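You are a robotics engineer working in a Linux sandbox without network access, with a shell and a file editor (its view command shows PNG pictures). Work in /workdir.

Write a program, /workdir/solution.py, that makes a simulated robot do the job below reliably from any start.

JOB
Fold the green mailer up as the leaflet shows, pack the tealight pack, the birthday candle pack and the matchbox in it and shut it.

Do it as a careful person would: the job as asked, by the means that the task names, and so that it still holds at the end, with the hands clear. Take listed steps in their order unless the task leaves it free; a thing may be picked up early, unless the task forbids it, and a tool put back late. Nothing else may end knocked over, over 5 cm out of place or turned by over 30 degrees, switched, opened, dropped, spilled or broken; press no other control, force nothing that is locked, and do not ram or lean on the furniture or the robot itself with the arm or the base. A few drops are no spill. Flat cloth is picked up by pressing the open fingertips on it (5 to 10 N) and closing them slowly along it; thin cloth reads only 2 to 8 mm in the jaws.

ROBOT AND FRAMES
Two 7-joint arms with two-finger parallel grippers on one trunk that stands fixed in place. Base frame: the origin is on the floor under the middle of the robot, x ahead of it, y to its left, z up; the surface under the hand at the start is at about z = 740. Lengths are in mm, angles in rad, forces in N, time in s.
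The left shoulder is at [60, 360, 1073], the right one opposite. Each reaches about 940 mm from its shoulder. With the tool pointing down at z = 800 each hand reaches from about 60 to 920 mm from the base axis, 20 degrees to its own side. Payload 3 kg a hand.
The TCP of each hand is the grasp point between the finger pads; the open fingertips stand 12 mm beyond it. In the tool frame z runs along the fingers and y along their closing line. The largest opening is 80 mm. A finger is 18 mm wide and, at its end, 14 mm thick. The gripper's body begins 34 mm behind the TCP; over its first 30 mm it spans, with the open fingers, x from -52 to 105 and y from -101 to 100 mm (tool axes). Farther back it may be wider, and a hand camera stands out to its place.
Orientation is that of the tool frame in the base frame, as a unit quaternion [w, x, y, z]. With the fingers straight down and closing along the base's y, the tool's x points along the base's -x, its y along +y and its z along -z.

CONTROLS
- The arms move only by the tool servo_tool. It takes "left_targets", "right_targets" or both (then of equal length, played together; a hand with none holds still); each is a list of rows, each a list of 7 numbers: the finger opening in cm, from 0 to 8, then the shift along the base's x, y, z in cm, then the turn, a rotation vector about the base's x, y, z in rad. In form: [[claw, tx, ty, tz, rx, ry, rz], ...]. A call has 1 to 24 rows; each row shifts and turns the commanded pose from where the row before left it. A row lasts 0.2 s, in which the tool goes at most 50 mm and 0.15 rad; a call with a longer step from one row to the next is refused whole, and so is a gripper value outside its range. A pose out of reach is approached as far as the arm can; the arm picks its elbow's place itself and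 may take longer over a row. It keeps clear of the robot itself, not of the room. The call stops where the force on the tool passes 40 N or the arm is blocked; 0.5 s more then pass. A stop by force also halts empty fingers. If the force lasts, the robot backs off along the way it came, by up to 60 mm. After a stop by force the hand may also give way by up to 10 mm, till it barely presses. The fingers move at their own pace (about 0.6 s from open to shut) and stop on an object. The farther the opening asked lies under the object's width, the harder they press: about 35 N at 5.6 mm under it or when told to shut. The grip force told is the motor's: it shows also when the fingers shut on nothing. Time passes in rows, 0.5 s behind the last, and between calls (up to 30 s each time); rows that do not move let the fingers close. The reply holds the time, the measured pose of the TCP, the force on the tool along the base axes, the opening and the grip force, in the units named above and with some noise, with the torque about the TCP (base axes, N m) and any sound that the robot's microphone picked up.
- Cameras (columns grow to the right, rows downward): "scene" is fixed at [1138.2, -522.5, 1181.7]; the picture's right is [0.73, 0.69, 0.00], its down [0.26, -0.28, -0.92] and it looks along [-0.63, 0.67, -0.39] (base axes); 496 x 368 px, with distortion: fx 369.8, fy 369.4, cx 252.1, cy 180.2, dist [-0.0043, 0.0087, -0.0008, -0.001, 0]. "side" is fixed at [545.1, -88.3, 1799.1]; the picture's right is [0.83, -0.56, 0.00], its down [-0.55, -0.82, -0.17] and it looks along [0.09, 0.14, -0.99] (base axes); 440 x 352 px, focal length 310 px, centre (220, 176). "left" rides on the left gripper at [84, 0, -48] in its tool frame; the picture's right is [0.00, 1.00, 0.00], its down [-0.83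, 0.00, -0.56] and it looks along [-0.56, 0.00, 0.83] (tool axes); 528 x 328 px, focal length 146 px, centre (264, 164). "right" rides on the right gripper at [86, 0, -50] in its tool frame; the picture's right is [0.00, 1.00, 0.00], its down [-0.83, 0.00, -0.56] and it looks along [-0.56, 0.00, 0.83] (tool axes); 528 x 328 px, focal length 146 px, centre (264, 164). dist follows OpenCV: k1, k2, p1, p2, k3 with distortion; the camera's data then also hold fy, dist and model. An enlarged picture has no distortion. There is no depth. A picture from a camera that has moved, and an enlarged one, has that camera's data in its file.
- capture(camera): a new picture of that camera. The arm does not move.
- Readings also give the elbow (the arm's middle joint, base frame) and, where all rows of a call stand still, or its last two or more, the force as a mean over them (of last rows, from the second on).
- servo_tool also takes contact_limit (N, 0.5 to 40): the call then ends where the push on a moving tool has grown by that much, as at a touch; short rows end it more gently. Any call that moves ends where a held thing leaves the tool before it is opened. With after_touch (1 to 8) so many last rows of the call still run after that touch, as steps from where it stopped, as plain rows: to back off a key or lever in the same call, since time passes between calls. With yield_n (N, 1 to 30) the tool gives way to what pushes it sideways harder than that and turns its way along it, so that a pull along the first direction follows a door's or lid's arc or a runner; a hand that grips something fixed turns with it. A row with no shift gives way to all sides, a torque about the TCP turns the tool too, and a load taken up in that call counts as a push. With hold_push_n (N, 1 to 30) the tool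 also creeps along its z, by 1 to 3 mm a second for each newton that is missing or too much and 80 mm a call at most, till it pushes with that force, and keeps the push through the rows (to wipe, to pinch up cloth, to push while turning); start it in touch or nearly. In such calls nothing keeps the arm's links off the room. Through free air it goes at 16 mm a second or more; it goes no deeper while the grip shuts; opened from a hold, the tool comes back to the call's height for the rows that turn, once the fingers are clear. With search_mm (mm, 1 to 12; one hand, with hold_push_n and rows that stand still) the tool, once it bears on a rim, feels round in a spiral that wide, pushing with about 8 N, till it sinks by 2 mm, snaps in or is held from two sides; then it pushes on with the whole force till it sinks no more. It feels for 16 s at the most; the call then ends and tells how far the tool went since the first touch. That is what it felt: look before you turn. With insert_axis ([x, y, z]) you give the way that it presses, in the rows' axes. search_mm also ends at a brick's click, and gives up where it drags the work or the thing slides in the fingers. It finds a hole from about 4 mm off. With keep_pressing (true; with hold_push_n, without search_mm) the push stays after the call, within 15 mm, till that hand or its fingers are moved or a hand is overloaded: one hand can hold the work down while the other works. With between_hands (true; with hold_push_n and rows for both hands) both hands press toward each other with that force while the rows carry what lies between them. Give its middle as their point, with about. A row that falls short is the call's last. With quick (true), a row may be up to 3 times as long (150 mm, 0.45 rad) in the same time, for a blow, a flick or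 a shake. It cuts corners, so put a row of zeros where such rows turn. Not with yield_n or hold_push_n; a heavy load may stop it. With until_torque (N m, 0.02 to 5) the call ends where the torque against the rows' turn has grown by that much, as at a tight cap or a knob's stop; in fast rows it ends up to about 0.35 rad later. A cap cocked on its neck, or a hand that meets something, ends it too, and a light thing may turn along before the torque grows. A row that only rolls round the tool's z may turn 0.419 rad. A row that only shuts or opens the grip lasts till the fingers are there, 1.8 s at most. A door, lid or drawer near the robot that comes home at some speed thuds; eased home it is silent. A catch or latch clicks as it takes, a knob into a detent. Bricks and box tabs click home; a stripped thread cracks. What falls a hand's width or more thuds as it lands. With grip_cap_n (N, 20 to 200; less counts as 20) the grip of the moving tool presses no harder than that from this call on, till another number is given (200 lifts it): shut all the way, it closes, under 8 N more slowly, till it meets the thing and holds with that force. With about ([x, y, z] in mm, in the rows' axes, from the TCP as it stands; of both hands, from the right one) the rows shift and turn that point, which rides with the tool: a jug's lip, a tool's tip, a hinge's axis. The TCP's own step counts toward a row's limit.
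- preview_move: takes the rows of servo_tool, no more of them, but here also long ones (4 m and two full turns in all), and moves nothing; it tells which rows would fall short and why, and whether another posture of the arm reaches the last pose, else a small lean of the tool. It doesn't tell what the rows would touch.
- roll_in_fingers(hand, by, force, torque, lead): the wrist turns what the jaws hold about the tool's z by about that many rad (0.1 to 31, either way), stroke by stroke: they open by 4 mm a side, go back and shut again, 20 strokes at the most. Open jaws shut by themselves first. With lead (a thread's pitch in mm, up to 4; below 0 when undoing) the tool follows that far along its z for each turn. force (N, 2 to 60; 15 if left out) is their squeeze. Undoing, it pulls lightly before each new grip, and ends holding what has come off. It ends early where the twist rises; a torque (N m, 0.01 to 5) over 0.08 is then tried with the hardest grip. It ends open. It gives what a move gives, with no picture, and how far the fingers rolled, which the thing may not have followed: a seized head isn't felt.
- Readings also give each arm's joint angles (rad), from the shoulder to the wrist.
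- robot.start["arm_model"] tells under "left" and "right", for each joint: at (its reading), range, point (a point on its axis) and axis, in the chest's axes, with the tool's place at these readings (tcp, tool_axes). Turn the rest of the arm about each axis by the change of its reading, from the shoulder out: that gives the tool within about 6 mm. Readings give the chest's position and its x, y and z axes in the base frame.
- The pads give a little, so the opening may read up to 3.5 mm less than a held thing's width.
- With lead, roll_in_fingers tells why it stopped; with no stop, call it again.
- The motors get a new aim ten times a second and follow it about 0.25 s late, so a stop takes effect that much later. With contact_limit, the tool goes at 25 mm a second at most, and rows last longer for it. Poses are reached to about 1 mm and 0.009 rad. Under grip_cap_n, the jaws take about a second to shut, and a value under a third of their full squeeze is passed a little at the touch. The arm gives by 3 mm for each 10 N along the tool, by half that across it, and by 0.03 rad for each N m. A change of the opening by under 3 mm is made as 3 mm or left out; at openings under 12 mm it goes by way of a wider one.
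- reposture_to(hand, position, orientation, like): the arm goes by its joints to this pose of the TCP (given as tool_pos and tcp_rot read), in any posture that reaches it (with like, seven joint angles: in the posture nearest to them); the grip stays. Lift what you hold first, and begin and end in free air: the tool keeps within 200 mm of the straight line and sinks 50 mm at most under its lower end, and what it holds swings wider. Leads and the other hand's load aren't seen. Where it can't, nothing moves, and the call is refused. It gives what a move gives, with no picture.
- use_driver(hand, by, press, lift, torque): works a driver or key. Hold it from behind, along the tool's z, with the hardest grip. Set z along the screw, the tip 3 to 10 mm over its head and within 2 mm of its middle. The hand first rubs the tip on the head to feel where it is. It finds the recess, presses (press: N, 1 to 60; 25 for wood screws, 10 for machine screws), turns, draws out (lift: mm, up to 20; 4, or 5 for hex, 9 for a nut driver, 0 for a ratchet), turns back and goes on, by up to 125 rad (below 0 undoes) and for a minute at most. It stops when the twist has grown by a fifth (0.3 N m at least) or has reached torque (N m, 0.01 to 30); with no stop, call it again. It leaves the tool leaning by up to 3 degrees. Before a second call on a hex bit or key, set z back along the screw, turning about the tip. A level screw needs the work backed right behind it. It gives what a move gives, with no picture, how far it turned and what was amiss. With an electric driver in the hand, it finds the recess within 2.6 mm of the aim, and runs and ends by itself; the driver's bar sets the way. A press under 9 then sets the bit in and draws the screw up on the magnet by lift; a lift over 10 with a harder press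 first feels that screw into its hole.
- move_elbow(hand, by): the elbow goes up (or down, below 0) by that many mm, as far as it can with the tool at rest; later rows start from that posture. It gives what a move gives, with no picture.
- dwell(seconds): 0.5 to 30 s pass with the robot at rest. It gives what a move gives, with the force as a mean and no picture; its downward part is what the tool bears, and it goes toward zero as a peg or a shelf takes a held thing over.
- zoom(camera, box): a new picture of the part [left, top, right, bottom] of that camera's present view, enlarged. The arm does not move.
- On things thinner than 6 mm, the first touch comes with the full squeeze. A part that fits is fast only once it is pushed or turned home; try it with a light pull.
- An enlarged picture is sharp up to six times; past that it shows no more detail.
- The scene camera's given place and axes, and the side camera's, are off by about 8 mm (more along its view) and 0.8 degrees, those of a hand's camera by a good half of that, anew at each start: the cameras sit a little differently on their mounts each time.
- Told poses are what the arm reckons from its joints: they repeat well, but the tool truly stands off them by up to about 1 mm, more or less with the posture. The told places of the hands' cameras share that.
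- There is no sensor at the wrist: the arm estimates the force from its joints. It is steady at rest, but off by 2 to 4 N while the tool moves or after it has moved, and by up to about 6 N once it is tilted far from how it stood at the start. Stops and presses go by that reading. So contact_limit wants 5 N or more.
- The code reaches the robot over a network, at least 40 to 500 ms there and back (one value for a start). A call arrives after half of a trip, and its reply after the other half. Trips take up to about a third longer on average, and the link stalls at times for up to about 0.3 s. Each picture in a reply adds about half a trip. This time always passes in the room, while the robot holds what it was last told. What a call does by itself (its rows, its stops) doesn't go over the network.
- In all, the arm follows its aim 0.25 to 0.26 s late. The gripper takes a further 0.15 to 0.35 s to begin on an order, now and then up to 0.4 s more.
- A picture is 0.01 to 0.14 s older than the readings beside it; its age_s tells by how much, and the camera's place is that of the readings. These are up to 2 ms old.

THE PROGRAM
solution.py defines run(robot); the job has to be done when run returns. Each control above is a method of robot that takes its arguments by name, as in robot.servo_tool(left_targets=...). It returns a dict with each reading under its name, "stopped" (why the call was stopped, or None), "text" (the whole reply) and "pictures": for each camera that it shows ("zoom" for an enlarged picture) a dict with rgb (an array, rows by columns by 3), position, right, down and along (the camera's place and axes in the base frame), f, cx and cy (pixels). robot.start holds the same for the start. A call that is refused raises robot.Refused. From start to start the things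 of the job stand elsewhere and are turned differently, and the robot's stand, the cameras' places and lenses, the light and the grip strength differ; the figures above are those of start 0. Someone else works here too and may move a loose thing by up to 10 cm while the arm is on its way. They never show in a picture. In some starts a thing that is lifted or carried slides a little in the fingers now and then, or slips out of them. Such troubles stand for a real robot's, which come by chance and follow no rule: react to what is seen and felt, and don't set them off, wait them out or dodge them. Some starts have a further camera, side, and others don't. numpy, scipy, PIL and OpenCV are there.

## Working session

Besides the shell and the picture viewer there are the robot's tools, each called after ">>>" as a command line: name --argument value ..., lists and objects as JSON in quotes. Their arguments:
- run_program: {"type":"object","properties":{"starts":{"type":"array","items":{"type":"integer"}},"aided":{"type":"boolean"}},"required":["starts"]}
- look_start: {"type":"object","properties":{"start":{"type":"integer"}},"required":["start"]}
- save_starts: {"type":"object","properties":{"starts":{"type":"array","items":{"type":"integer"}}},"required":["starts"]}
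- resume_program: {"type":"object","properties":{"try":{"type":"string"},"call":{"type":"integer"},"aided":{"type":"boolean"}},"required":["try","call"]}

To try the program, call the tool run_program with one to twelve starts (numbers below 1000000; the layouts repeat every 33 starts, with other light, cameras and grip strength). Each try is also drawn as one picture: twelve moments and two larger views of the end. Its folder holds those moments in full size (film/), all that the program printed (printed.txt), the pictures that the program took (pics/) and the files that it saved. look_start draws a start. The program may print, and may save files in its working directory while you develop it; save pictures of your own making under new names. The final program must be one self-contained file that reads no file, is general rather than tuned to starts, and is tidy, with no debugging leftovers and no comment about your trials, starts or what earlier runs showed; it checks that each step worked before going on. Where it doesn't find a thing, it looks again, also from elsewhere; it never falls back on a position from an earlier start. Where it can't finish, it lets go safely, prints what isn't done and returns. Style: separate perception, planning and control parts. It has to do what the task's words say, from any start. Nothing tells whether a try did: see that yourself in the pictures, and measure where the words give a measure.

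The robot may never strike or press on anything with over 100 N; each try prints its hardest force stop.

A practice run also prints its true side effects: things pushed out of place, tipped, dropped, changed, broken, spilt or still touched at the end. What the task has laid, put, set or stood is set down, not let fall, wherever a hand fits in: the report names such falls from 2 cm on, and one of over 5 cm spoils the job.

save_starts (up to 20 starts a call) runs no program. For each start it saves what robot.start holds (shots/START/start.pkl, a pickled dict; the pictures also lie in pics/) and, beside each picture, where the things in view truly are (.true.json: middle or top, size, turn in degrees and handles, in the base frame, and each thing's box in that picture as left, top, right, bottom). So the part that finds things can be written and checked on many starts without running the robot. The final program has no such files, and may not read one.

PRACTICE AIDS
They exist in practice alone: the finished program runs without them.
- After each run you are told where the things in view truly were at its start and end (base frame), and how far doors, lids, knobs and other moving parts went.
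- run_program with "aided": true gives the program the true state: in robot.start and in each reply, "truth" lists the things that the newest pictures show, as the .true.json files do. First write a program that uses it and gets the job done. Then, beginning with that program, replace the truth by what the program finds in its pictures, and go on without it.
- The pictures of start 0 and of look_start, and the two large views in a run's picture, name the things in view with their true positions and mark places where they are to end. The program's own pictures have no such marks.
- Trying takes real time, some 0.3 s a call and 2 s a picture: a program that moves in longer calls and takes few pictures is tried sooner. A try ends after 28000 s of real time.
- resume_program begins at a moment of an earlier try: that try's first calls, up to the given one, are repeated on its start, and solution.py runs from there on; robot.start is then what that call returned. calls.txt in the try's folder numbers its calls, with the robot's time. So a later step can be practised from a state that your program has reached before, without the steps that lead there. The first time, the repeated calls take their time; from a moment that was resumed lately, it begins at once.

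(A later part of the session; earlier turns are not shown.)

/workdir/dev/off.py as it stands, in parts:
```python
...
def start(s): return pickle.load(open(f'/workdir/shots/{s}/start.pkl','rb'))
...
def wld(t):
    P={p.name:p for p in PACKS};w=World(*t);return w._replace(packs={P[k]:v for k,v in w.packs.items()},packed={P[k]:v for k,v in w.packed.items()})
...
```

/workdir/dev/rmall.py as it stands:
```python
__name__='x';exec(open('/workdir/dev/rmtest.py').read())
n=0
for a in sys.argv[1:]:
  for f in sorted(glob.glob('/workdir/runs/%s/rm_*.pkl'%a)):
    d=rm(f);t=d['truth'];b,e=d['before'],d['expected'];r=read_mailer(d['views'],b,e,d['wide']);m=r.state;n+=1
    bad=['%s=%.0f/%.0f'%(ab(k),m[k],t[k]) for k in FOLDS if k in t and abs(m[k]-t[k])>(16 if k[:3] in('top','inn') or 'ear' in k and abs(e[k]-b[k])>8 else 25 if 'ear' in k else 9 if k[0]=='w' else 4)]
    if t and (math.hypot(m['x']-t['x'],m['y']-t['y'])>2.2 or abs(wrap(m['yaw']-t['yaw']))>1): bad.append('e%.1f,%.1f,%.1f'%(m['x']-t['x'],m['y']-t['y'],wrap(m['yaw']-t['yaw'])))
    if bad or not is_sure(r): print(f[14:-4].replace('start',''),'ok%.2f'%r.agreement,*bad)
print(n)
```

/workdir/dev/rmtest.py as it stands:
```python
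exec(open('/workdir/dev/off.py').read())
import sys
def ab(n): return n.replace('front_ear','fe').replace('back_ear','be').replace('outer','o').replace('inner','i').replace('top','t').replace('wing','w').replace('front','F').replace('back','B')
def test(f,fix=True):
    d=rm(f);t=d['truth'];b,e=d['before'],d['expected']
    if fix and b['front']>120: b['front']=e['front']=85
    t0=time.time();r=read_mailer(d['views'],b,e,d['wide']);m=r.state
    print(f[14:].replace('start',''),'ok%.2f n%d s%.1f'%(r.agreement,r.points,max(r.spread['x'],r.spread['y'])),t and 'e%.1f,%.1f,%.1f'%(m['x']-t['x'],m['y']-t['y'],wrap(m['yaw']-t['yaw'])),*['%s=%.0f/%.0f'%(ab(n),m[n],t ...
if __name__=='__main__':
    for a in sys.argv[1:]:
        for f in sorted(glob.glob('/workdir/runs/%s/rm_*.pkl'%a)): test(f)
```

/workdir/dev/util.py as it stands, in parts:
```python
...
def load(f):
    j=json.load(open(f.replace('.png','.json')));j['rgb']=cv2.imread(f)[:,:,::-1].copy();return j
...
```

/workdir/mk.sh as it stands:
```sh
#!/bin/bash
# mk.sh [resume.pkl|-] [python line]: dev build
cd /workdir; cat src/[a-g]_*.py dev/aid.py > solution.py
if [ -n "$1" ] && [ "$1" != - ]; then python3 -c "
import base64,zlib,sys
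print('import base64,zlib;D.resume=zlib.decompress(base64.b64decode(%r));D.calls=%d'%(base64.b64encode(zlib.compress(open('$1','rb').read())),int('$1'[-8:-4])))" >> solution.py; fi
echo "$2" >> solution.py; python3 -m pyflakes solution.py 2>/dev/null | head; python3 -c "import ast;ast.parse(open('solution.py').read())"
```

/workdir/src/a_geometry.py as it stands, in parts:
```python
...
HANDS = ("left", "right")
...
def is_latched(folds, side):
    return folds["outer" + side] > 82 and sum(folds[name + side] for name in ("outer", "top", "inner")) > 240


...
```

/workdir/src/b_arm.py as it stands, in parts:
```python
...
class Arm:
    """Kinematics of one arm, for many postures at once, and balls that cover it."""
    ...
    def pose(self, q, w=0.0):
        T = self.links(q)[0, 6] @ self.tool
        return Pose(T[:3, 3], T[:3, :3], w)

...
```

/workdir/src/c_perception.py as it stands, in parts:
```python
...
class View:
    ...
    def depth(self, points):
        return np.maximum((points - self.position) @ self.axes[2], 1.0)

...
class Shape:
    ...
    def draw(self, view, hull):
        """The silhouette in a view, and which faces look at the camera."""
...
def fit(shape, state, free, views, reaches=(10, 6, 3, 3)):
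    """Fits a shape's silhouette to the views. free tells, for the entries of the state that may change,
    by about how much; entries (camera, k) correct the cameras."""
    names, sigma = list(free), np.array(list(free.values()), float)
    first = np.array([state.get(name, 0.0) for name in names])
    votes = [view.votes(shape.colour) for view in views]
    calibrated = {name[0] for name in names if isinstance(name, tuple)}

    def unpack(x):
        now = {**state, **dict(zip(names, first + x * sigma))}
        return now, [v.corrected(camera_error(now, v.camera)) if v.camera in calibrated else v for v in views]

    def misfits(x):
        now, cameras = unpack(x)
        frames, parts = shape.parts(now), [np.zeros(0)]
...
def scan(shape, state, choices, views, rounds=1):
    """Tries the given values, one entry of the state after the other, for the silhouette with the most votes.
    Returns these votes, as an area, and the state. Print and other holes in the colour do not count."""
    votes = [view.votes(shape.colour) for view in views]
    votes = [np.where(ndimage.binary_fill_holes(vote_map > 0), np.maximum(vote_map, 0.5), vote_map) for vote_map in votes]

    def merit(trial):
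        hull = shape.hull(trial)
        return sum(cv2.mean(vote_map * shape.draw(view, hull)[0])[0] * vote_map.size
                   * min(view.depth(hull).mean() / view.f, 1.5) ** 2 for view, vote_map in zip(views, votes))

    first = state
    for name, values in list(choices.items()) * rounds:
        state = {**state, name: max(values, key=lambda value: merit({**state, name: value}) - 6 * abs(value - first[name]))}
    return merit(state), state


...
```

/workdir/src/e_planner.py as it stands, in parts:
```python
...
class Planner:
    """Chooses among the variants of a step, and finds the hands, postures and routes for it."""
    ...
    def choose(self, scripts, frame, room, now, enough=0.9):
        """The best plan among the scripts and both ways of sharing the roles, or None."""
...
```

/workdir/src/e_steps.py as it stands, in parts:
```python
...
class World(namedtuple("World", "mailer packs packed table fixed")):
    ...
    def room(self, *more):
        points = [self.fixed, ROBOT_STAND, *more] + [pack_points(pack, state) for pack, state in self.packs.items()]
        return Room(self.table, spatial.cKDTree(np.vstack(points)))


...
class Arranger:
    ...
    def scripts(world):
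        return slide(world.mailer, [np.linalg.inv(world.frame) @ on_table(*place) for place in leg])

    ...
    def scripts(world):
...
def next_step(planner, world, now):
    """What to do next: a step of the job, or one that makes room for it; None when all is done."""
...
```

View /tmp/m.png

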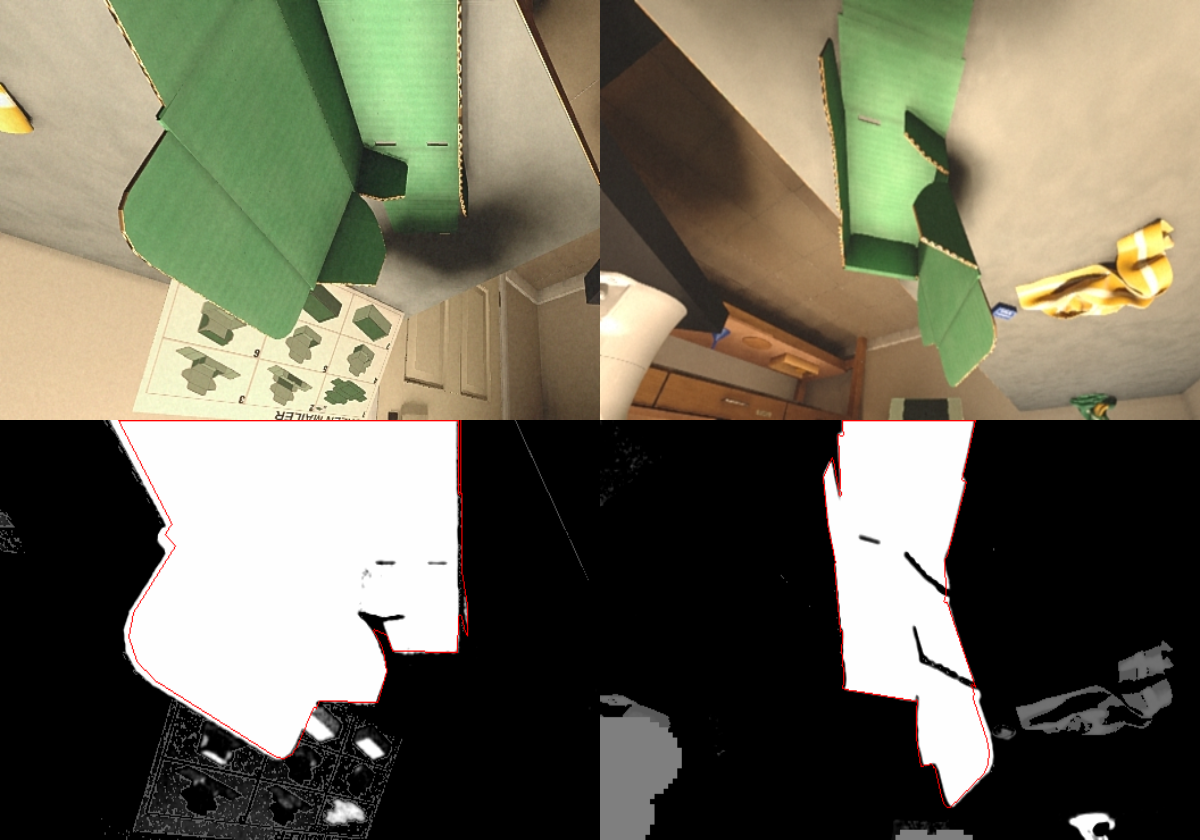

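```bash
cd /workdir && python3 - <<'E'
p='src/c_perception.py';s=open(p).read()
a=s.index("    votes = [view.votes(shape.colour) for view in views]\n    votes = [np.where");b=s.index("    first = state\n")
s=s[:a]+'''    def areas(view):
        votes = view.votes(shape.colour)
        votes = np.where(ndimage.binary_fill_holes(votes > 0), np.maximum(votes, 0.5), votes)
        return votes * min(view.depth(shape.hull(state)).mean() / view.f, 1.5) ** 2

    def merit(trial):
        hull = shape.hull(trial)
        return sum(float(np.vdot(area, shape.draw(view, hull)[0])) for view, area in zip(views, weighted))

    weighted = [areas(view) for view in views]
'''+s[b:]
s=s.replace("- 6 * abs(value - first[name])","- 4 * abs(value - first[name])")
open(p,'w').write(s)
E
OMP_NUM_THREADS=1 python3 dev/rmall.py 079_start8 082_start8 084_start8 '085*'; cat > /tmp/t.py <<'E'
exec(open('/workdir/dev/off.py').read())
np.set_printoptions(precision=2)
d=pickle.load(open('/workdir/runs/085_start6/w_0057.pkl','rb'));w=wld(d['world']);st=start(6);pl=Planner({h:Arm(st,h) for h in HANDS});now=d['now']
a=next_step(pl,w,now);p=pl.choose(a.scripts(w),w.frame,w.room(),now);print(now)
for h,q in p.route: print(h,q,pl.arms[h].pose(q).p)
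E
python3 /tmp/t.py
```

```text
079_8/rm_0207 ok0.86 t+=19/1 i+=14/36
079_8/rm_0245 ok0.78 t+=64/89 i+=37/90
079_8/rm_0342 ok0.67 o-=47/43
079_8/rm_0380 ok0.68 t-=39/89 i-=38/90
082_8/rm_0627 ok0.59
082_8/rm_0652 ok0.59
082_8/rm_0655 ok0.69 tuck=109/101
084_8/rm_0672 ok0.63 tuck=90/94
085_0/rm_0148 ok0.75 lid=-6/-11 tuck=-6/-2 o+=7/2 e-0.7,2.1,0.0
085_0/rm_0237 ok0.73 i+=19/37
085_0/rm_0276 ok0.71 t+=68/88 i+=23/91
085_0/rm_0300 ok0.80 be-=41/61
085_0/rm_0323 ok0.83 be-=23/68
085_0/rm_0346 ok0.83 be-=32/72
085_0/rm_0369 ok0.83 be-=32/72
085_1/rm_0226 ok0.72 i+=17/35
085_1/rm_0266 ok0.71 t+=51/88 i+=37/92
085_1/rm_0330 ok0.78 be-=24/72
085_2/rm_0248 ok0.73 t+=17/0 i+=15/37
085_2/rm_0287 ok0.76 t+=55/89 i+=31/91
085_2/rm_0312 ok0.81 be-=48/69
085_2/rm_0335 ok0.81 be-=20/68
085_2/rm_0357 ok0.80 be-=21/72
085_2/rm_0380 ok0.81 be-=22/73
65
{'left': array([-0.33, -0.6 , -0.01,  2.2 , -0.01,  1.54, -0.79]), 'right': array([-0.33, -0.6 , -0.02,  2.2 , -0.01,  1.54, -0.79])}
left [ 0.37 -0.18  0.1   2.   -0.02  1.32 -1.97] [ 510.95  130.07 1175.55]
left [ 1.08  0.25  0.22  1.79 -0.04  1.11 -3.14] [ 235.3  -239.03 1053.81]
right [-0.9  -0.4   0.    2.    0.    1.54 -0.8 ] [ 326.01 -694.66 1260.47]
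right [-0.96 -0.08  0.55  2.02 -0.11  1.58 -0.35] [ 465.83 -559.96 1104.07]
right [-1.02  0.25  1.1   1.88 -0.22  1.62  0.09] [ 552.07 -371.71 1066.71]
right [-1.08  0.57  1.65  2.06 -0.34  1.66  0.54] [ 455.02 -180.55 1052.73]
```

```bash
cd /workdir && python3 - <<'E'
p='src/c_perception.py';s=open(p).read()
s=s.replace('''        return votes * min(view.depth(shape.hull(state)).mean() / view.f, 1.5) ** 2
''','''        pixel = view.depth(shape.hull(state)).mean() / view.f
        return cv2.GaussianBlur(votes, (0, 0), 2.5 / pixel) * min(pixel, 1.5) ** 2
''')
open(p,'w').write(s)
p='src/a_geometry.py';s=open(p).read()
s=s.replace('''    return folds["outer" + side] > 82 and sum(folds[name + side] for name in ("outer", "top", "inner")) > 240''','''    """An outer wall stays upright only while the inner wall's tabs hold it."""
    return folds["outer" + side] > 80''')
open(p,'w').write(s)
E
OMP_NUM_THREADS=1 python3 dev/rmall.py 079_start8 082_start8 084_start8 '085*'
./mk.sh - "
def run(robot):
    c=Control(robot);A={h:Arm(robot.start,h) for h in HANDS}
    print(A['left'].low,A['left'].high)
    def go(h,q):
        q=np.array(q)
        try: c.go_by_joints(h,A[h].pose(q),q);print(h,q,'ok',np.abs(c.joints()[h]-q).max().round(2));return 1
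        except Failure as e: print(h,q,e)
    a=c.joints()['left'];b=np.array([1.08,.25,.22,1.79,-.04,1.11,-3.14])
    go('left',b);go('right',[-.9,-.4,0,2,0,1.54,-.8])
    if not go('left',b):
        for t in(.3,.5,.7,.8,.9,1): go('left',a+(b-a)*t)
"
```

```text
079_8/rm_0207 ok0.86 t+=19/1 i+=14/36
079_8/rm_0286 ok0.86 be-=40/66
079_8/rm_0342 ok0.67 o-=47/43
082_8/rm_0627 ok0.59
082_8/rm_0652 ok0.59
082_8/rm_0655 ok0.71 tuck=92/101
084_8/rm_0672 ok0.63 tuck=90/94
085_0/rm_0148 ok0.75 o+=7/2
085_0/rm_0237 ok0.73 t+=17/-0 i+=14/37
085_0/rm_0300 ok0.80 be-=20/61 w-=63/74
085_0/rm_0323 ok0.83 be-=23/68
085_0/rm_0346 ok0.83 be-=32/72
085_0/rm_0369 ok0.83 be-=32/72
085_1/rm_0226 ok0.72 i+=17/35
085_1/rm_0307 ok0.78 be-=14/70
085_1/rm_0330 ok0.78 be-=24/72
085_1/rm_0353 ok0.78 be-=24/70
085_1/rm_0376 ok0.80 be-=25/72
085_2/rm_0248 ok0.73 t+=17/0 i+=15/37
085_2/rm_0312 ok0.80 be-=18/69
085_2/rm_0335 ok0.81 be-=20/68
085_2/rm_0357 ok0.80 be-=21/72
085_2/rm_0380 ok0.81 be-=22/73
65
```

>>> resume_program --try "085_start6" --call 58

```text
start 6: the program ran to its end; ended at 90 s after 9 calls; force stops 0; side effects: none; picture: runs/086_start6/film.png
truly, at the start (base frame, mm): green mailer middle [420.0, -220.0, 741.0], turned -75.0 degrees; tealight pack middle [364.0, -437.0, 749.0], turned -87.0 degrees; green mailer inside top [424.0, -219.0, 743.0], turned -75.0 degrees; birthday candle pack middle [401.0, -577.0, 748.0], turned -57.0 degrees; matchbox middle [500.0, -509.0, 748.0], turned -112.0 degrees; green mailer left back ear middle [478.0, -89.0, 741.0], turned to 0.0 degrees (shut 90.0, open 0.0); green mailer left lid wing middle [569.0, -75.0, 741.0], turned to 0.0 degrees (shut 90.0, open 0.0); green mailer left wall top middle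 [379.0, -68.0, 741.0], turned to 0.0 degrees (shut 90.0, open 0.0); green mailer left outer wall middle [389.0, -103.0, 741.0], turned to -0.0 degrees (shut 90.0, open 0.0); green mailer left inner wall middle [370.0, -34.0, 741.0], turned to 0.0 degrees (shut 90.0, open 0.0); green mailer back wall middle [508.0, -196.0, 741.0], turned to -0.0 degrees (shut 90.0, open 0.0); green mailer right inner wall middle [470.0, -405.0, 741.0], turned to 0.0 degrees (shut 90.0, open 0.0); green mailer lid middle [595.0, -173.0, 741.0], turned to -0.0 degrees (shut 90.0, open 0.0); green mailer right wall top middle [461.0, -371.0, 741.0], turned to 0.0 degrees (shut 90.0, open 0.0); green mailer right front ear middle [362.0, -351.0, 741.0], turned to -0.0 degrees (shut 90.0, open 0.0); green mailer left front ear middle [304.0, -136.0, 741.0], turned to -0.0 degrees (shut 90.0, open 0.0)
truly, at the end (base frame, mm): green mailer middle [420.0, -220.0, 741.0], turned -75.0 degrees; tealight pack middle [364.0, -437.0, 749.0], turned -87.0 degrees; green mailer inside top [424.0, -219.0, 743.0], turned -75.0 degrees; birthday candle pack middle [401.0, -577.0, 748.0], turned -57.0 degrees; matchbox middle [500.0, -509.0, 748.0], turned -112.0 degrees; green mailer front wall middle [332.0, -244.0, 741.0], turned to 0.0 degrees (shut 90.0, open 0.0); green mailer left front ear middle [304.0, -136.0, 741.0], turned to -0.0 degrees (shut 90.0, open 0.0); green mailer left outer wall middle [389.0, -103.0, 741.0], turned to -0.0 degrees (shut 90.0, open 0.0); green mailer right front ear middle [362.0, -351.0, 741.0], turned to -0.0 degrees (shut 90.0, open 0.0); green mailer left wall top middle [379.0, -68.0, 741.0], turned to 0.0 degrees (shut 90.0, open 0.0); green mailer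 left inner wall middle [370.0, -34.0, 741.0], turned to 0.0 degrees (shut 90.0, open 0.0); green mailer right outer wall middle [451.0, -337.0, 741.0], turned to -0.0 degrees (shut 90.0, open 0.0); green mailer back wall middle [508.0, -196.0, 741.0], turned to -0.0 degrees (shut 90.0, open 0.0); green mailer left back ear middle [478.0, -89.0, 741.0], turned to 0.0 degrees (shut 90.0, open 0.0); green mailer right wall top middle [461.0, -371.0, 741.0], turned to 0.0 degrees (shut 90.0, open 0.0); green mailer right inner wall middle [470.0, -405.0, 741.0], turned to 0.0 degrees (shut 90.0, open 0.0)
truly, parts that move: green mailer left back ear turns from 90 (shut) to 0 (open) degrees: 0 at the start, 0 to 0 on the way, 0 at the end; green mailer left lid wing turns from 90 (shut) to 0 (open) degrees: 0 at the start, 0 to 0 on the way, 0 at the end; green mailer left wall top turns from 90 (shut) to 0 (open) degrees: 0 at the start, 0 to 0 on the way, 0 at the end; green mailer left outer wall turns from 90 (shut) to 0 (open) degrees: -0 at the start, -0 to -0 on the way, -0 at the end; green mailer left inner wall turns from 90 (shut) to 0 (open) degrees: 0 at the start, 0 to 0 on the way, 0 at the end; green mailer back wall turns from 90 (shut) to 0 (open) degrees: -0 at the start, -0 to -0 on the way, -0 at the end; green mailer right inner wall turns from 90 (shut) to 0 (open) degrees: 0 at the start, 0 to 0 on the way, 0 at the end; green mailer lid turns from 90 (shut) to 0 (open) degrees: -0 at the start, -0 to -0 on the way, -0 at the end
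[-2.9 -1.7 -2.9  0.1 -2.9 -0.6 -3.6] [2.9 1.7 2.9 3.  2.9 3.1 2.1]
left [ 1.1  0.2  0.2  1.8 -0.   1.1 -3.1] reposture_to was refused: it found no way there; nothing moved
right [-0.9 -0.4  0.   2.   0.   1.5 -0.8] ok 0.04
left [ 1.1  0.2  0.2  1.8 -0.   1.1 -3.1] reposture_to was refused: it found no way there; nothing moved
left [ 0.5 -0.   0.2  1.9 -0.   1.3 -2.3] ok 0.09
left [ 0.7  0.   0.2  1.9 -0.   1.2 -2.6] ok 0.17
left [ 0.9  0.1  0.2  1.9 -0.   1.2 -2.8] ok 0.01
left [ 0.9  0.2  0.2  1.8 -0.   1.2 -2.9] ok 0.05
left [ 1.   0.2  0.2  1.8 -0.   1.1 -3. ] ok 0.1
left [ 1.1  0.2  0.2  1.8 -0.   1.1 -3.1] reposture_to was refused: it found no way there; nothing moved
```

```bash
cd /workdir && wc -l src/*.py dev/aid.py && cat mk.sh && cat src/a_geometry.py
```

```text
   221 src/a_geometry.py
   126 src/b_arm.py
   435 src/c_perception.py
   533 src/d_moves.py
   177 src/e_planner.py
   293 src/e_steps.py
   183 src/f_control.py
   251 src/g_job.py
   108 dev/aid.py
  2327 total
#!/bin/bash
# mk.sh [resume.pkl|-] [python line]: dev build
cd /workdir; cat src/[a-g]_*.py dev/aid.py > solution.py
if [ -n "$1" ] && [ "$1" != - ]; then python3 -c "
import base64,zlib,sys
print('import base64,zlib;D.resume=zlib.decompress(base64.b64decode(%r));D.calls=%d'%(base64.b64encode(zlib.compress(open('$1','rb').read())),int('$1'[-8:-4])))" >> solution.py; fi
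echo "$2" >> solution.py; python3 -m pyflakes solution.py 2>/dev/null | head; python3 -c "import ast;ast.parse(open('solution.py').read())"
"""Folds the green mailer, packs the three small packs into it and shuts it.

Parts: geometry and models, perception, planning, control, and the job itself.
Lengths are in mm and angles in degrees, except for joint angles (rad).
The mailer frame has its origin on the table under the middle of the box's
base, x along its long side, y towards the lid and z up.
"""
import collections
import copy
import functools
import itertools
import math
import re
from collections import namedtuple

import cv2
import numpy as np
from scipy import ndimage, optimize, spatial
from scipy.spatial.transform import Rotation

HANDS = ("left", "right")
TABLE_Z = 740.0
UP = np.array([0.0, 0.0, 1.0])


class Failure(Exception):
    """A step that cannot be done or did not work."""


# ----------------------------------------------------------------- geometry

def turn(axis, degrees):
    axis = np.eye(3)["xyz".index(axis)] if isinstance(axis, str) else unit(axis)
    return Rotation.from_rotvec(axis * math.radians(degrees)).as_matrix()


def unit(v):
    return np.asarray(v, float) / np.linalg.norm(v)


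def heading(degrees):
    return np.array([math.cos(math.radians(degrees)), math.sin(math.radians(degrees)), 0.0])


def cos_sin(degrees):
    return math.cos(math.radians(degrees)), math.sin(math.radians(degrees))


def rigid(R=np.eye(3), p=(0, 0, 0)):
    T = np.eye(4)
    T[:3, :3], T[:3, 3] = R, p
    return T


def apply(T, points):
    return np.asarray(points, float) @ T[:3, :3].T + T[:3, 3]


def on_table(x, y, yaw):
    return rigid(turn("z", yaw), (x, y, TABLE_Z))


def yaw_of(T):
    return math.degrees(math.atan2(T[1, 0], T[0, 0]))


def wrap(degrees):
    return (degrees + 180.0) % 360.0 - 180.0


def ramp(x, *knots):
    """Piecewise linear function through the knots (x, value)."""
    return float(np.interp(x, *zip(*knots)))


def inside(polygon, points):
    """Signed distance of points to a polygon in the plane, positive within."""
    outline = np.asarray(polygon, np.float32)
    return np.array([cv2.pointPolygonTest(outline, (float(x), float(y)), True)
                     for x, y in np.asarray(points)[:, :2]])


def along_outline(polygon, spacing):
    corners = np.asarray(polygon, float)
    parts = []
    for a, b in zip(corners, np.roll(corners, -1, 0)):
        n = max(1, round(np.linalg.norm(b - a) / spacing))
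        parts.append(a + (b - a) * np.arange(n)[:, None] / n)
    return np.vstack(parts)


def within_outline(polygon, spacing, margin=0.0):
    low, high = np.min(polygon, 0), np.max(polygon, 0)
    axes = [np.linspace(a, b, 2 * max(1, round((b - a) / spacing)) + 1)[1::2] for a, b in zip(low, high)]
    grid = np.stack(np.meshgrid(*axes), -1).reshape(-1, 2)
    return grid[inside(polygon, grid) > margin]


def at_height(points, z):
    return np.c_[points, np.full(len(points), float(z))]


class Pose(namedtuple("Pose", "p R w")):
    """Place and axes of a tool, and the opening of its jaws."""

    def moved(self, shift):
        return Pose(self.p + np.asarray(shift, float), self.R, self.w)

    def backed(self, distance):
        return self.moved(-distance * self.R[:, 2])

    def opened(self, w):
        return Pose(self.p, self.R, w)

    def under(self, T):
        return Pose(apply(T, self.p), T[:3, :3] @ self.R, self.w)

    def mirrored(self):
        flip = np.diag([-1.0, 1.0, 1.0])
        return Pose(flip @ self.p, flip @ self.R @ np.diag([1.0, -1.0, 1.0]), self.w)

    def steps_to(self, other, shift, angle):
        """How many equal steps of at most that shift and angle (rad) lead to the other pose."""
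        turned = Rotation.from_matrix(other.R @ self.R.T).magnitude()
        return max(1, math.ceil(max(np.linalg.norm(other.p - self.p) / shift, turned / angle) - 1e-6))

    def towards(self, other, part):
        vector = Rotation.from_matrix(other.R @ self.R.T).as_rotvec()
        R = Rotation.from_rotvec(vector * part).as_matrix() @ self.R
        return Pose(self.p + (other.p - self.p) * part, R, other.w)


def subdivide(paths, shift, angle):
    """Cuts paths of poses that are played together into short steps; the first poses are left out."""
    length = max(len(path) for path in paths.values())
    padded = {key: list(path) + [path[-1]] * (length - len(path)) for key, path in paths.items()}
    steps = {key: [] for key in paths}
    for i in range(1, length):
        n = max(path[i - 1].steps_to(path[i], shift, angle) for path in padded.values())
        for key, path in padded.items():
            steps[key] += [path[i - 1].towards(path[i], (k + 1) / n) for k in range(n)]
    return steps


# ------------------------------------------------------- model of the mailer

CARD = 3.0
Panel = namedtuple("Panel", "parent hinge axis outline")


def rectangle(x0, x1, y0, y1):
    return [(x0, y0), (x1, y0), (x1, y1), (x0, y1)]


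def mailer_panels():
    """The panels of the flat blank; the names of the side panels end in the sign of their x."""
    ear = [(85, 61.5), (137, 61.5), (139, 64), (139, 106), (115, 119.5), (85, 121)]
    wing = [(77, 126), (87, 128.5), (98, 134), (109, 143), (117.5, 152), (124.5, 163), (132, 177),
            (132, 211.5), (77, 232)]
    tuck = [(72, 238.6), (72, 277), (69, 287), (62, 294), (52, 297)]
    notch = [(-11, -123.4), (-8, -116), (0, -112.4), (8, -116), (11, -123.4)]
    panels = {
        "base": Panel(None, None, None, rectangle(-88.3, 88.3, -59, 59)),
        "front": Panel("base", (0, -59), (-1, 0), [(-85, -123.4)] + notch + [(85, -123.4), (85, -59), (-85, -59)]),
        "back": Panel("base", (0, 59), (1, 0), rectangle(-85, 85, 59, 124)),
        "lid": Panel("back", (0, 124), (1, 0), rectangle(-77, 77, 124, 238.6)),
        "tuck": Panel("lid", (0, 238.6), (1, 0), tuck + [(-x, y) for x, y in tuck[::-1]]),
    }
    for side, g in (("+", 1), ("-", -1)):
        for name, parent, x, outline in (
                ("front_ear", "front", 85, [(x, -y) for x, y in ear]),
                ("back_ear", "back", 85, ear),
                ("outer", "base", 88.3, rectangle(88.3, 153.2, -60.5, 60.5)),
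                ("top", "outer" + side, 153.2, rectangle(153.2, 160, -56, 56)),
                ("inner", "top" + side, 160, [(160, -56), (222, -53), (222, 53), (160, 56)]),
                ("wing", "lid", 77, wing)):
            panels[name + side] = Panel(parent, (g * x, 0), (0, -g), [(g * x, y) for x, y in outline])
    return panels


PANELS = mailer_panels()
PANEL_POINTS = {name: at_height(np.vstack([along_outline(p.outline, 12), within_outline(p.outline, 20)]), CARD / 2)
                for name, p in PANELS.items()}


def panel_frames(folds):
    """For each panel, the motion from the flat blank to its place with these fold angles."""
    frames = {"base": np.eye(4)}
    for name, panel in PANELS.items():
        if panel.parent:
            c, s = cos_sin(folds.get(name, 0.0))
            ax, ay = panel.axis
            K = np.array([[0, 0, ay], [0, 0, -ax], [-ay, ax, 0]], float)
            R = np.eye(3) + s * K + (1 - c) * K @ K
            hinge = np.array([*panel.hinge, CARD / 2])
            frames[name] = frames[panel.parent] @ rigid(R, hinge - R @ hinge)
    return frames


def mailer_points(folds):
    return np.vstack([apply(T, PANEL_POINTS[name]) for name, T in panel_frames(folds).items()])


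def side_folds(side):
    """The fold angles of a finished side."""
    return {name + side: 90.0 for name in ("outer", "top", "inner", "front_ear", "back_ear")}


def is_latched(folds, side):
    """An outer wall stays upright only while the inner wall's tabs hold it."""
    return folds["outer" + side] > 80


def latched_folds(folds):
    return {name: angle for side in "+-" if is_latched(folds, side) for name, angle in side_folds(side).items()}


def other_side(name):
    return name.translate(str.maketrans("+-", "-+"))
```

```bash
cd /workdir && cat src/f_control.py src/g_job.py
```

```text
# ------------------------------------------------------------------ control

ROWS_PER_CALL = 24
ROW_TURN = 0.14


class Control:
    """Turns paths of poses into the robot's calls and keeps track of the hands' aims."""

    def __init__(self, robot):
        self.robot = robot
        self.readings = robot.start
        self.aim = {hand: self.measured(hand) for hand in HANDS}
        self.grip, self.caps = FIRM, dict.fromkeys(HANDS, FIRM)
        self.clicks = 0

    def measured(self, hand):
        w, x, y, z = self.readings[hand + "_tcp_rot"]
        return Pose(np.array(self.readings[hand + "_tool_pos"], float),
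                    Rotation.from_quat([x, y, z, w]).as_matrix(), float(self.readings[hand + "_width"]))

    def joints(self):
        return {hand: np.array(self.readings[hand + "_joint angles"], float) for hand in HANDS}

    def force(self, hand):
        return np.array(self.readings[hand + "_ft_force"], float)

    def call(self, name, **arguments):
        try:
            reply = getattr(self.robot, name)(**arguments)
        except self.robot.Refused as refusal:
            raise Failure(f"{name} was refused: {refusal}") from refusal
        if "left_tool_pos" in reply:
            self.readings = reply
        self.clicks += str(reply.get("heard")).count("click")
        return reply

    def resync(self, hands):
        for hand in hands:
            self.aim[hand] = self.measured(hand).opened(self.aim[hand].w)

    def follow(self, paths, step=45.0, rest=0, carrying=False, **options):
        """Plays paths of poses. Returns True where it ended early, at a touch that was asked for."""
        steps = subdivide({hand: [self.aim[hand]] + list(path) for hand, path in paths.items()}, step, ROW_TURN)
        steps = {hand: path + path[-1:] * rest for hand, path in steps.items()}
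        interruptions = 0
        while any(steps.values()):
            stopped = self.servo({hand: self.rows(hand, path[:ROWS_PER_CALL]) for hand, path in steps.items()}, **options)
            if not stopped:
                steps = {hand: path[ROWS_PER_CALL:] for hand, path in steps.items()}
                continue
            if "as much as was asked" in stopped:
                self.resync(paths)
                return True
            aims = dict(self.aim)
            self.resync(HANDS)
            interruptions += 1
            if carrying or "left the tool" not in stopped or interruptions > 4:
                raise Failure("a move was stopped: " + stopped)
            # Card that springs from between the fingers is no loss: both hands take up their aims again.
            row = re.search(r"row (\d+)", stopped)
            done = int(row.group(1)) - 1 if row else 0
            remaining = {hand: steps[hand][done:] if hand in steps else [aims[hand]] for hand in HANDS}
            steps = subdivide({hand: [self.aim[hand]] + path for hand, path in remaining.items()}, step, ROW_TURN)
        for hand in paths:
            if self.measured(hand).steps_to(self.aim[hand], 16, 0.1) > 1:
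                self.resync([hand])
                raise Failure(f"the {hand} hand fell short of its aim")
        return False

    def press(self, hand, w, newtons, rest, until_click=False):
        """Presses along the tool with a steady force, with the jaws at the opening w."""
        clicks = self.clicks
        for _ in range(2 if until_click else 1):
            stopped = self.servo({hand: [[w / 10, 0, 0, 0, 0, 0, 0]] * (rest + 1)}, hold_push_n=newtons, keep_pressing=True)
            self.aim[hand] = self.measured(hand).opened(w)
            if stopped and "left the tool" not in stopped:
                raise Failure("a press was stopped: " + stopped)
            if self.clicks > clicks:
                break

    def servo(self, rows, **options):
        if any(self.caps[hand] != self.grip for hand in rows):
            options["grip_cap_n"] = self.grip
            self.caps.update(dict.fromkeys(rows, self.grip))
        return self.call("servo_tool", **{hand + "_targets": r for hand, r in rows.items()}, **options)["stopped"]

    def rows(self, hand, poses):
        rows = []
        for pose in poses:
            vector = Rotation.from_matrix(pose.R @ self.aim[hand].R.T).as_rotvec()
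            rows.append([float(v) for v in (pose.w / 10, *(pose.p - self.aim[hand].p) / 10, *vector)])
            self.aim[hand] = pose
        return rows

    def let_go(self):
        """Opens the jaws, draws each low hand back along its fingers and lifts it to cruising height."""
        self.resync(HANDS)
        for hand in HANDS:
            pose = self.measured(hand)
            if lowest_point(pose) > TABLE_Z + CRUISE - 20:
                continue
            opened = pose.moved(UP * 2).opened(min(max(pose.w + 8, 30), 80))
            back = opened.backed(45).moved(UP * 10)
            high = back.moved(UP * max(0.0, TABLE_Z + CRUISE - lowest_point(back)))
            for goal, options in ((opened, {"rest": 4}), (back, {"step": 12}), (high, {"step": 25})):
                try:
                    self.follow({hand: [goal]}, **options)
                except Failure as failure:
                    print(f"While letting go: {failure}.")

    def dwell(self, seconds):
        self.call("dwell", seconds=seconds)

    def go_by_joints(self, hand, pose, q):
        x, y, z, w = Rotation.from_matrix(pose.R).as_quat()
        reply = self.call("reposture_to", hand=hand, position=pose.p.tolist(),
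                          orientation=[float(v) for v in (w, x, y, z)], like=q.tolist())
        self.resync([hand])
        if reply["stopped"]:
            raise Failure("a change of posture was stopped: " + reply["stopped"])

    def picture(self, camera, box=None):
        if box is None:
            return self.call("capture", camera=camera)["pictures"][camera]
        return self.call("zoom", camera=camera, box=[int(v) for v in box])["pictures"]["zoom"]


class Eyes:
    """Takes pictures, and keeps what is known of each camera: its error and the table's hue in it."""

    def __init__(self, control, arms):
        self.control, self.arms = control, arms
        self.first = {camera: View(camera, picture) for camera, picture in control.readings["pictures"].items()}
        self.first_poses = {hand: control.measured(hand) for hand in HANDS}
        self.errors, self.tints = {}, {}

    def bodies(self):
        joints = self.control.joints()
        return np.vstack([self.arms[hand].body(joints[hand], self.control.measured(hand)) for hand in HANDS])

    def adjusted(self, view):
        view = view.corrected(camera_error(self.errors, view.camera))
        view.tint = self.tints.get(view.camera, view.tint)
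        return view

    def take(self, camera, box=None):
        return self.adjusted(View(camera, self.control.picture(camera, box)).behind(self.bodies()))

    def framing(self, camera, points):
        """The part of a camera's present view that shows the points, or None where it shows too few of them."""
        view = copy.copy(self.first[camera])
        if camera in HANDS:
            then, now = self.first_poses[camera], self.control.measured(camera)
            R = now.R @ then.R.T
            view.position, view.axes = now.p + R @ (view.position - then.p), view.axes @ R.T
        pixels = view.project(points)
        shown = pixels[sample(view.behind(self.bodies()).free, pixels[None])[0] > 0.5]
        if len(shown) < 0.2 * len(points):
            return None
        part = np.clip((np.ptp(shown, axis=0) / view.size).max() * 1.1, 1 / 6, 1)
        size = np.round(view.size * part)
        corner = np.clip(np.round((shown.min(0) + shown.max(0) - size) / 2), 0, view.size - size)
        return [*corner, *(corner + size)]

    def look(self, points, margin, cameras=None):
        """Enlarged views of some points and a margin round them."""
        points = np.vstack([points[::1 + len(points) // 60] + d for d in np.vstack([np.eye(3), -np.eye(3)[:2]]) * margin])
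        boxes = {camera: self.framing(camera, points) for camera in cameras or self.first}
        return [self.take(camera, box) for camera, box in boxes.items() if box]

    def look_round(self, cameras=None):
        return [self.take(camera) for camera in cameras or self.first]

    def learn_tints(self, views, blank):
        for camera in self.first:
            tint = table_tint([view for view in views if view.camera == camera], blank)
            if tint is not None:
                self.tints[camera] = tint
        for view in views:
            view.tint = self.tints.get(view.camera, view.tint)


# ------------------------------------------------------------------ the job

BEARINGS = ((0, 15), (-100, 0), (100, 0))
SEARCH_SPOTS = ((650, 0), (600, -350), (600, 350), (450, -550), (450, 550))
ATTEMPTS, MOST_STEPS = 4, 70


class Misplaced(Failure):
    """A thing is not where the hand expects it, and has not been touched."""


class Job:
    def __init__(self, robot):
        self.arms = {hand: Arm(robot.start, hand) for hand in HANDS}
        self.control = Control(robot)
        self.planner = Planner(self.arms)
        self.eyes = Eyes(self.control, self.arms)
        self.world = None

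    def run(self):
        self.survey()
        attempts = collections.Counter()
        for _ in range(MOST_STEPS):
            step = next_step(self.planner, self.world, self.control.joints())
            if step is None:
                return
            attempts[step.name] += 1
            if attempts[step.name] > ATTEMPTS * (2 if "x" in step.result else 1):
                raise Failure("could not " + step.name)
            self.perform(step)
        raise Failure("the job takes too many steps")

    # -- looking

    def travel(self, route):
        for hand, q in route:
            self.control.go_by_joints(hand, self.arms[hand].pose(q), q)

    def vantages(self, targets, bearings=BEARINGS):
        """Brings a hand's camera over the targets, in turn from several sides; yields that hand each time."""
        for target, (bearing, tilt), hand in itertools.product(targets, bearings, HANDS):
            route = self.planner.vantage(hand, target, bearing, tilt, self.control.joints())
            if route is not None:
                self.travel(route)
                yield hand

    def rough_blank(self):
        views = []
        for _ in itertools.chain([None], self.vantages(SEARCH_SPOTS, BEARINGS[:1])):
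            views += self.eyes.look_round()
            self.eyes.learn_tints(views, None)
            score, blank = find_blank(views)
            if score > SURE_BLANK:
                return {**dict.fromkeys(FOLDS, 0.0), **blank}, views
        raise Failure("the mailer is not to be seen")

    def survey(self):
        """Finds all things, and calibrates the cameras on the flat blank."""
        blank, wide = self.rough_blank()
        card = apply(frame_of(blank), mailer_points(blank))
        close = self.eyes.look(card, 30)
        for hand in self.vantages([apply(frame_of(blank), (0, 70, 0))]):
            wide += self.eyes.look_round([hand])
            close += self.eyes.look(card, 30, [hand])
        self.travel(self.planner.route(self.control.joints(), {hand: self.planner.parks[hand][0] for hand in HANDS}) or [])
        fixed_cameras = [camera for camera in self.eyes.first if camera not in HANDS]
        wide += self.eyes.look_round(fixed_cameras)
        close += self.eyes.look(card, 30, fixed_cameras)
        self.eyes.learn_tints(wide + close, blank)
        found = calibrate(close, blank)
        if found.agreement < SURE_FIT:
            raise Failure("the pictures of the mailer do not agree")
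        self.eyes.errors = found.state
        blank, wide = {name: found.state[name] for name in blank}, [self.eyes.adjusted(view) for view in wide]
        self.world = World(blank, {}, {}, find_table(wide, blank), np.zeros((0, 3)))
        for pack in PACKS:
            self.locate_pack(pack, wide)
        outlines = [apply(frame_of(state), at_height(footprint(pack.size), 0))[:, :2] for pack, state in self.world.packs.items()]
        self.world = self.world._replace(fixed=np.vstack([find_leaflet(wide), find_cloth(wide, self.world.table, outlines)]))

    def locate_mailer(self, changes):
        """Reads the mailer's state, which should have undergone these changes; looks from elsewhere till it is sure."""
        before, expected = self.world.mailer, self.world.changed(changes).mailer
        card = np.vstack([apply(frame_of(state), mailer_points(state)) for state in (before, expected)])
        views = self.eyes.look(card, 30)
        best = read_mailer(views, before, expected)
        if not is_sure(best):
            for hand in itertools.islice(self.vantages([frame_of(expected)[:3, 3]]), 4):
                views += self.eyes.look(card, 110, [hand, "scene"])
                best = read_mailer(views, before, expected, wide=True)
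                if is_sure(best):
                    break
        if best.agreement < FAIR_FIT:
            raise Failure("the mailer's state is not to be made out")
        self.world = self.world.changed(best.state)

    def locate_pack(self, pack, views=None):
        """Finds a pack on the table or in the box; looks from elsewhere till it is seen."""
        mailer = self.world.mailer
        last = [frame_of(state)[:3, 3] for state in (mailer, self.world.packs.get(pack)) if state]
        views = views or self.eyes.look_round()
        for hand in itertools.chain([None], self.vantages(last + list(SEARCH_SPOTS), BEARINGS[:2])):
            views = views + (self.eyes.look_round([hand]) if hand else [])
            score, state = max((find_pack(pack, past_mailer(views, mailer, area[-1] + pack.size[2]), *area)
                                for area in self.world.pack_areas(pack)), key=lambda found: found[0])
            if score > SURE_PACK:
                views = past_mailer(self.eyes.look(pack_points(pack, state), 25) + views, mailer, state["z"] + pack.size[2])
                self.world = self.world.with_pack(pack, fit_pack(pack, views, state).state)
                return
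        raise Failure(f"the {pack.name} is not to be seen")

    # -- acting

    def perform(self, step):
        """Does a step and looks at what came of it."""
        world = self.world
        plan = self.planner.choose(step.scripts(world), world.frame, world.without(step.pack).room(), self.control.joints())
        if plan is None:
            raise Failure("the arms cannot " + step.name)
        self.travel(plan.route)
        player, changes = Player(self.control, self.eyes, world, step, plan), step.result
        try:
            player.play()
        except Failure as failure:
            print(f"Trying to {step.name}: {failure}.")
            player.withdraw(failure)
            changes = {} if isinstance(failure, Misplaced) else changes
        self.locate_mailer(changes)
        if step.pack:
            self.locate_pack(step.pack)


def is_sure(found):
    return found.agreement > SURE_FIT and max(found.spread["x"], found.spread["y"]) < 1.5


class Player:
    """Plays a plan, with a look wherever a move's cue asks for one."""

    def __init__(self, control, eyes, world, step, plan):
        self.control, self.eyes, self.world, self.step, self.plan = control, eyes, world, step, plan
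        self.hand = plan.hands["work"]
        self.correction = np.eye(4)
        self.trail, self.load, self.taken_at = [], None, 0

    def follow(self, paths, **options):
        frame = self.correction @ self.world.frame
        paths = {self.plan.hands[role]: [pose.under(frame) for pose in path] for role, path in paths.items() if path}
        self.trail.append({hand: [self.control.aim[hand]] + path[:-1] for hand, path in paths.items()})
        return self.control.follow(paths, **options)

    def play(self):
        script = self.plan.script
        self.control.grip = FIRM
        self.follow({role: path[:1] for role, path in script.paths.items()}, rest=2)
        self.trail = []
        cues = {"aim": self.aim, "lifted": self.lifted, "check load": self.check_load}
        for move in script.moves:
            self.play_move(move)
            if move.cue:
                cues[move.cue]()
            elif move is script.moves[0] and not self.step.pack:
                self.check_mailer()
        self.follow({role: path[-1:] for role, path in script.paths.items()})

    def play_move(self, move):
        control = self.control
        control.grip = move.grip
        if move.push:
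            control.press(self.hand, move.work[0].w, move.push, move.rest, move.click)
        elif self.follow({"work": move.work, "hold": move.hold}, step=move.step, rest=move.rest, carrying=bool(move.width),
                         **({"contact_limit": move.limit} if move.limit else {})):
            goal = move.work[-1].under(self.correction @ self.world.frame)
            if np.linalg.norm(goal.p - control.measured(self.hand).p) > 5:
                raise Failure("the hand met something")
        if move.width and not self.holds(move.width):
            raise Failure("the jaws do not hold what they should")
        if move.dwell:
            control.dwell(move.dwell)

    def holds(self, width):
        return -4.5 < self.control.measured(self.hand).w - width < 3.0

    def check_mailer(self):
        """Makes sure that nobody has moved the mailer while the hands were on their way."""
        state = self.world.mailer
        views = self.eyes.look(apply(self.world.frame, mailer_points(state)), 60)
        _, seen = scan(MAILER, state, places_near(state, 100, 30, 10), views)
        if math.hypot(seen["x"] - state["x"], seen["y"] - state["y"]) > 15 or abs(seen["yaw"] - state["yaw"]) > 7:
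            raise Misplaced("the mailer has moved")

    def aim(self):
        """Corrects the next moves by where the pack is seen from close by."""
        pack, state = self.step.pack, self.world.packs[self.step.pack]
        views = past_mailer(self.eyes.look(pack_points(pack, state), 50), self.world.mailer, pack.size[2])
        seen = recheck_pack(pack, views, state)
        if seen is None:
            raise Misplaced(f"the {pack.name} has moved")
        self.correction = frame_of(seen) @ np.linalg.inv(frame_of(state))

    def lifted(self):
        """Notes where the pack is in the jaws."""
        taking = self.trail[-1][self.hand][0]
        self.load = np.linalg.inv(rigid(taking.R, taking.p)) @ self.correction @ frame_of(self.world.packs[self.step.pack])
        self.correction, self.taken_at = np.eye(4), len(self.trail) - 1

    def check_load(self):
        """Corrects the next moves by how far the pack has slid in the jaws."""
        self.check_mailer()
        pack, pose = self.step.pack, self.control.measured(self.hand)
        T = rigid(pose.R, pose.p) @ self.load
        state = {"x": T[0, 3], "y": T[1, 3], "z": T[2, 3] - TABLE_Z, "yaw": yaw_of(T)}
        views = past_mailer(self.eyes.look(pack_points(pack, state), 20), self.world.mailer, state["z"] + pack.size[2])
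        found = fit_pack(pack, views, state, {"x": 6, "y": 6, "z": 3, "pitch": 6})
        if found.agreement > FAIR_FIT:
            along = heading(state["yaw"])
            self.correction = rigid(p=along * (along @ (T[:3, 3] - frame_of(found.state)[:3, 3])))

    def retrace(self, trail, **options):
        for paths in trail[::-1]:
            self.control.follow({hand: path[::-1] for hand, path in paths.items()}, step=20, **options)

    def withdraw(self, failure):
        """Takes the hands away after a failure; a pack that is still held goes back to where it lay."""
        try:
            if self.load is not None and self.holds(self.step.pack.size[1]):
                self.retrace(self.trail[self.taken_at:], carrying=True)
            elif isinstance(failure, Misplaced):
                self.retrace(self.trail)
        except Failure as another:
            print(f"On the way back: {another}.")
        self.control.let_go()


def unfinished(world):
    if world is None:
        return ["fold the mailer", "pack it", "shut it"]
    steps = (front_steps() + back_steps("+")[1:] + side_steps("+", True) + side_steps("-", True)
             + [pack_step(pack) for pack in PACKS if pack not in world.packed] + lid_steps())
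    return [step.name for step in steps if not step.done(world.mailer)]


def run(robot):
    job = Job(robot)
    try:
        job.run()
    except Failure as failure:
        job.control.let_go()
        print(f"Stopped: {failure}. Still to do: {', '.join(unfinished(job.world))}.")
    else:
        print("The mailer is folded, packed and shut.")
```

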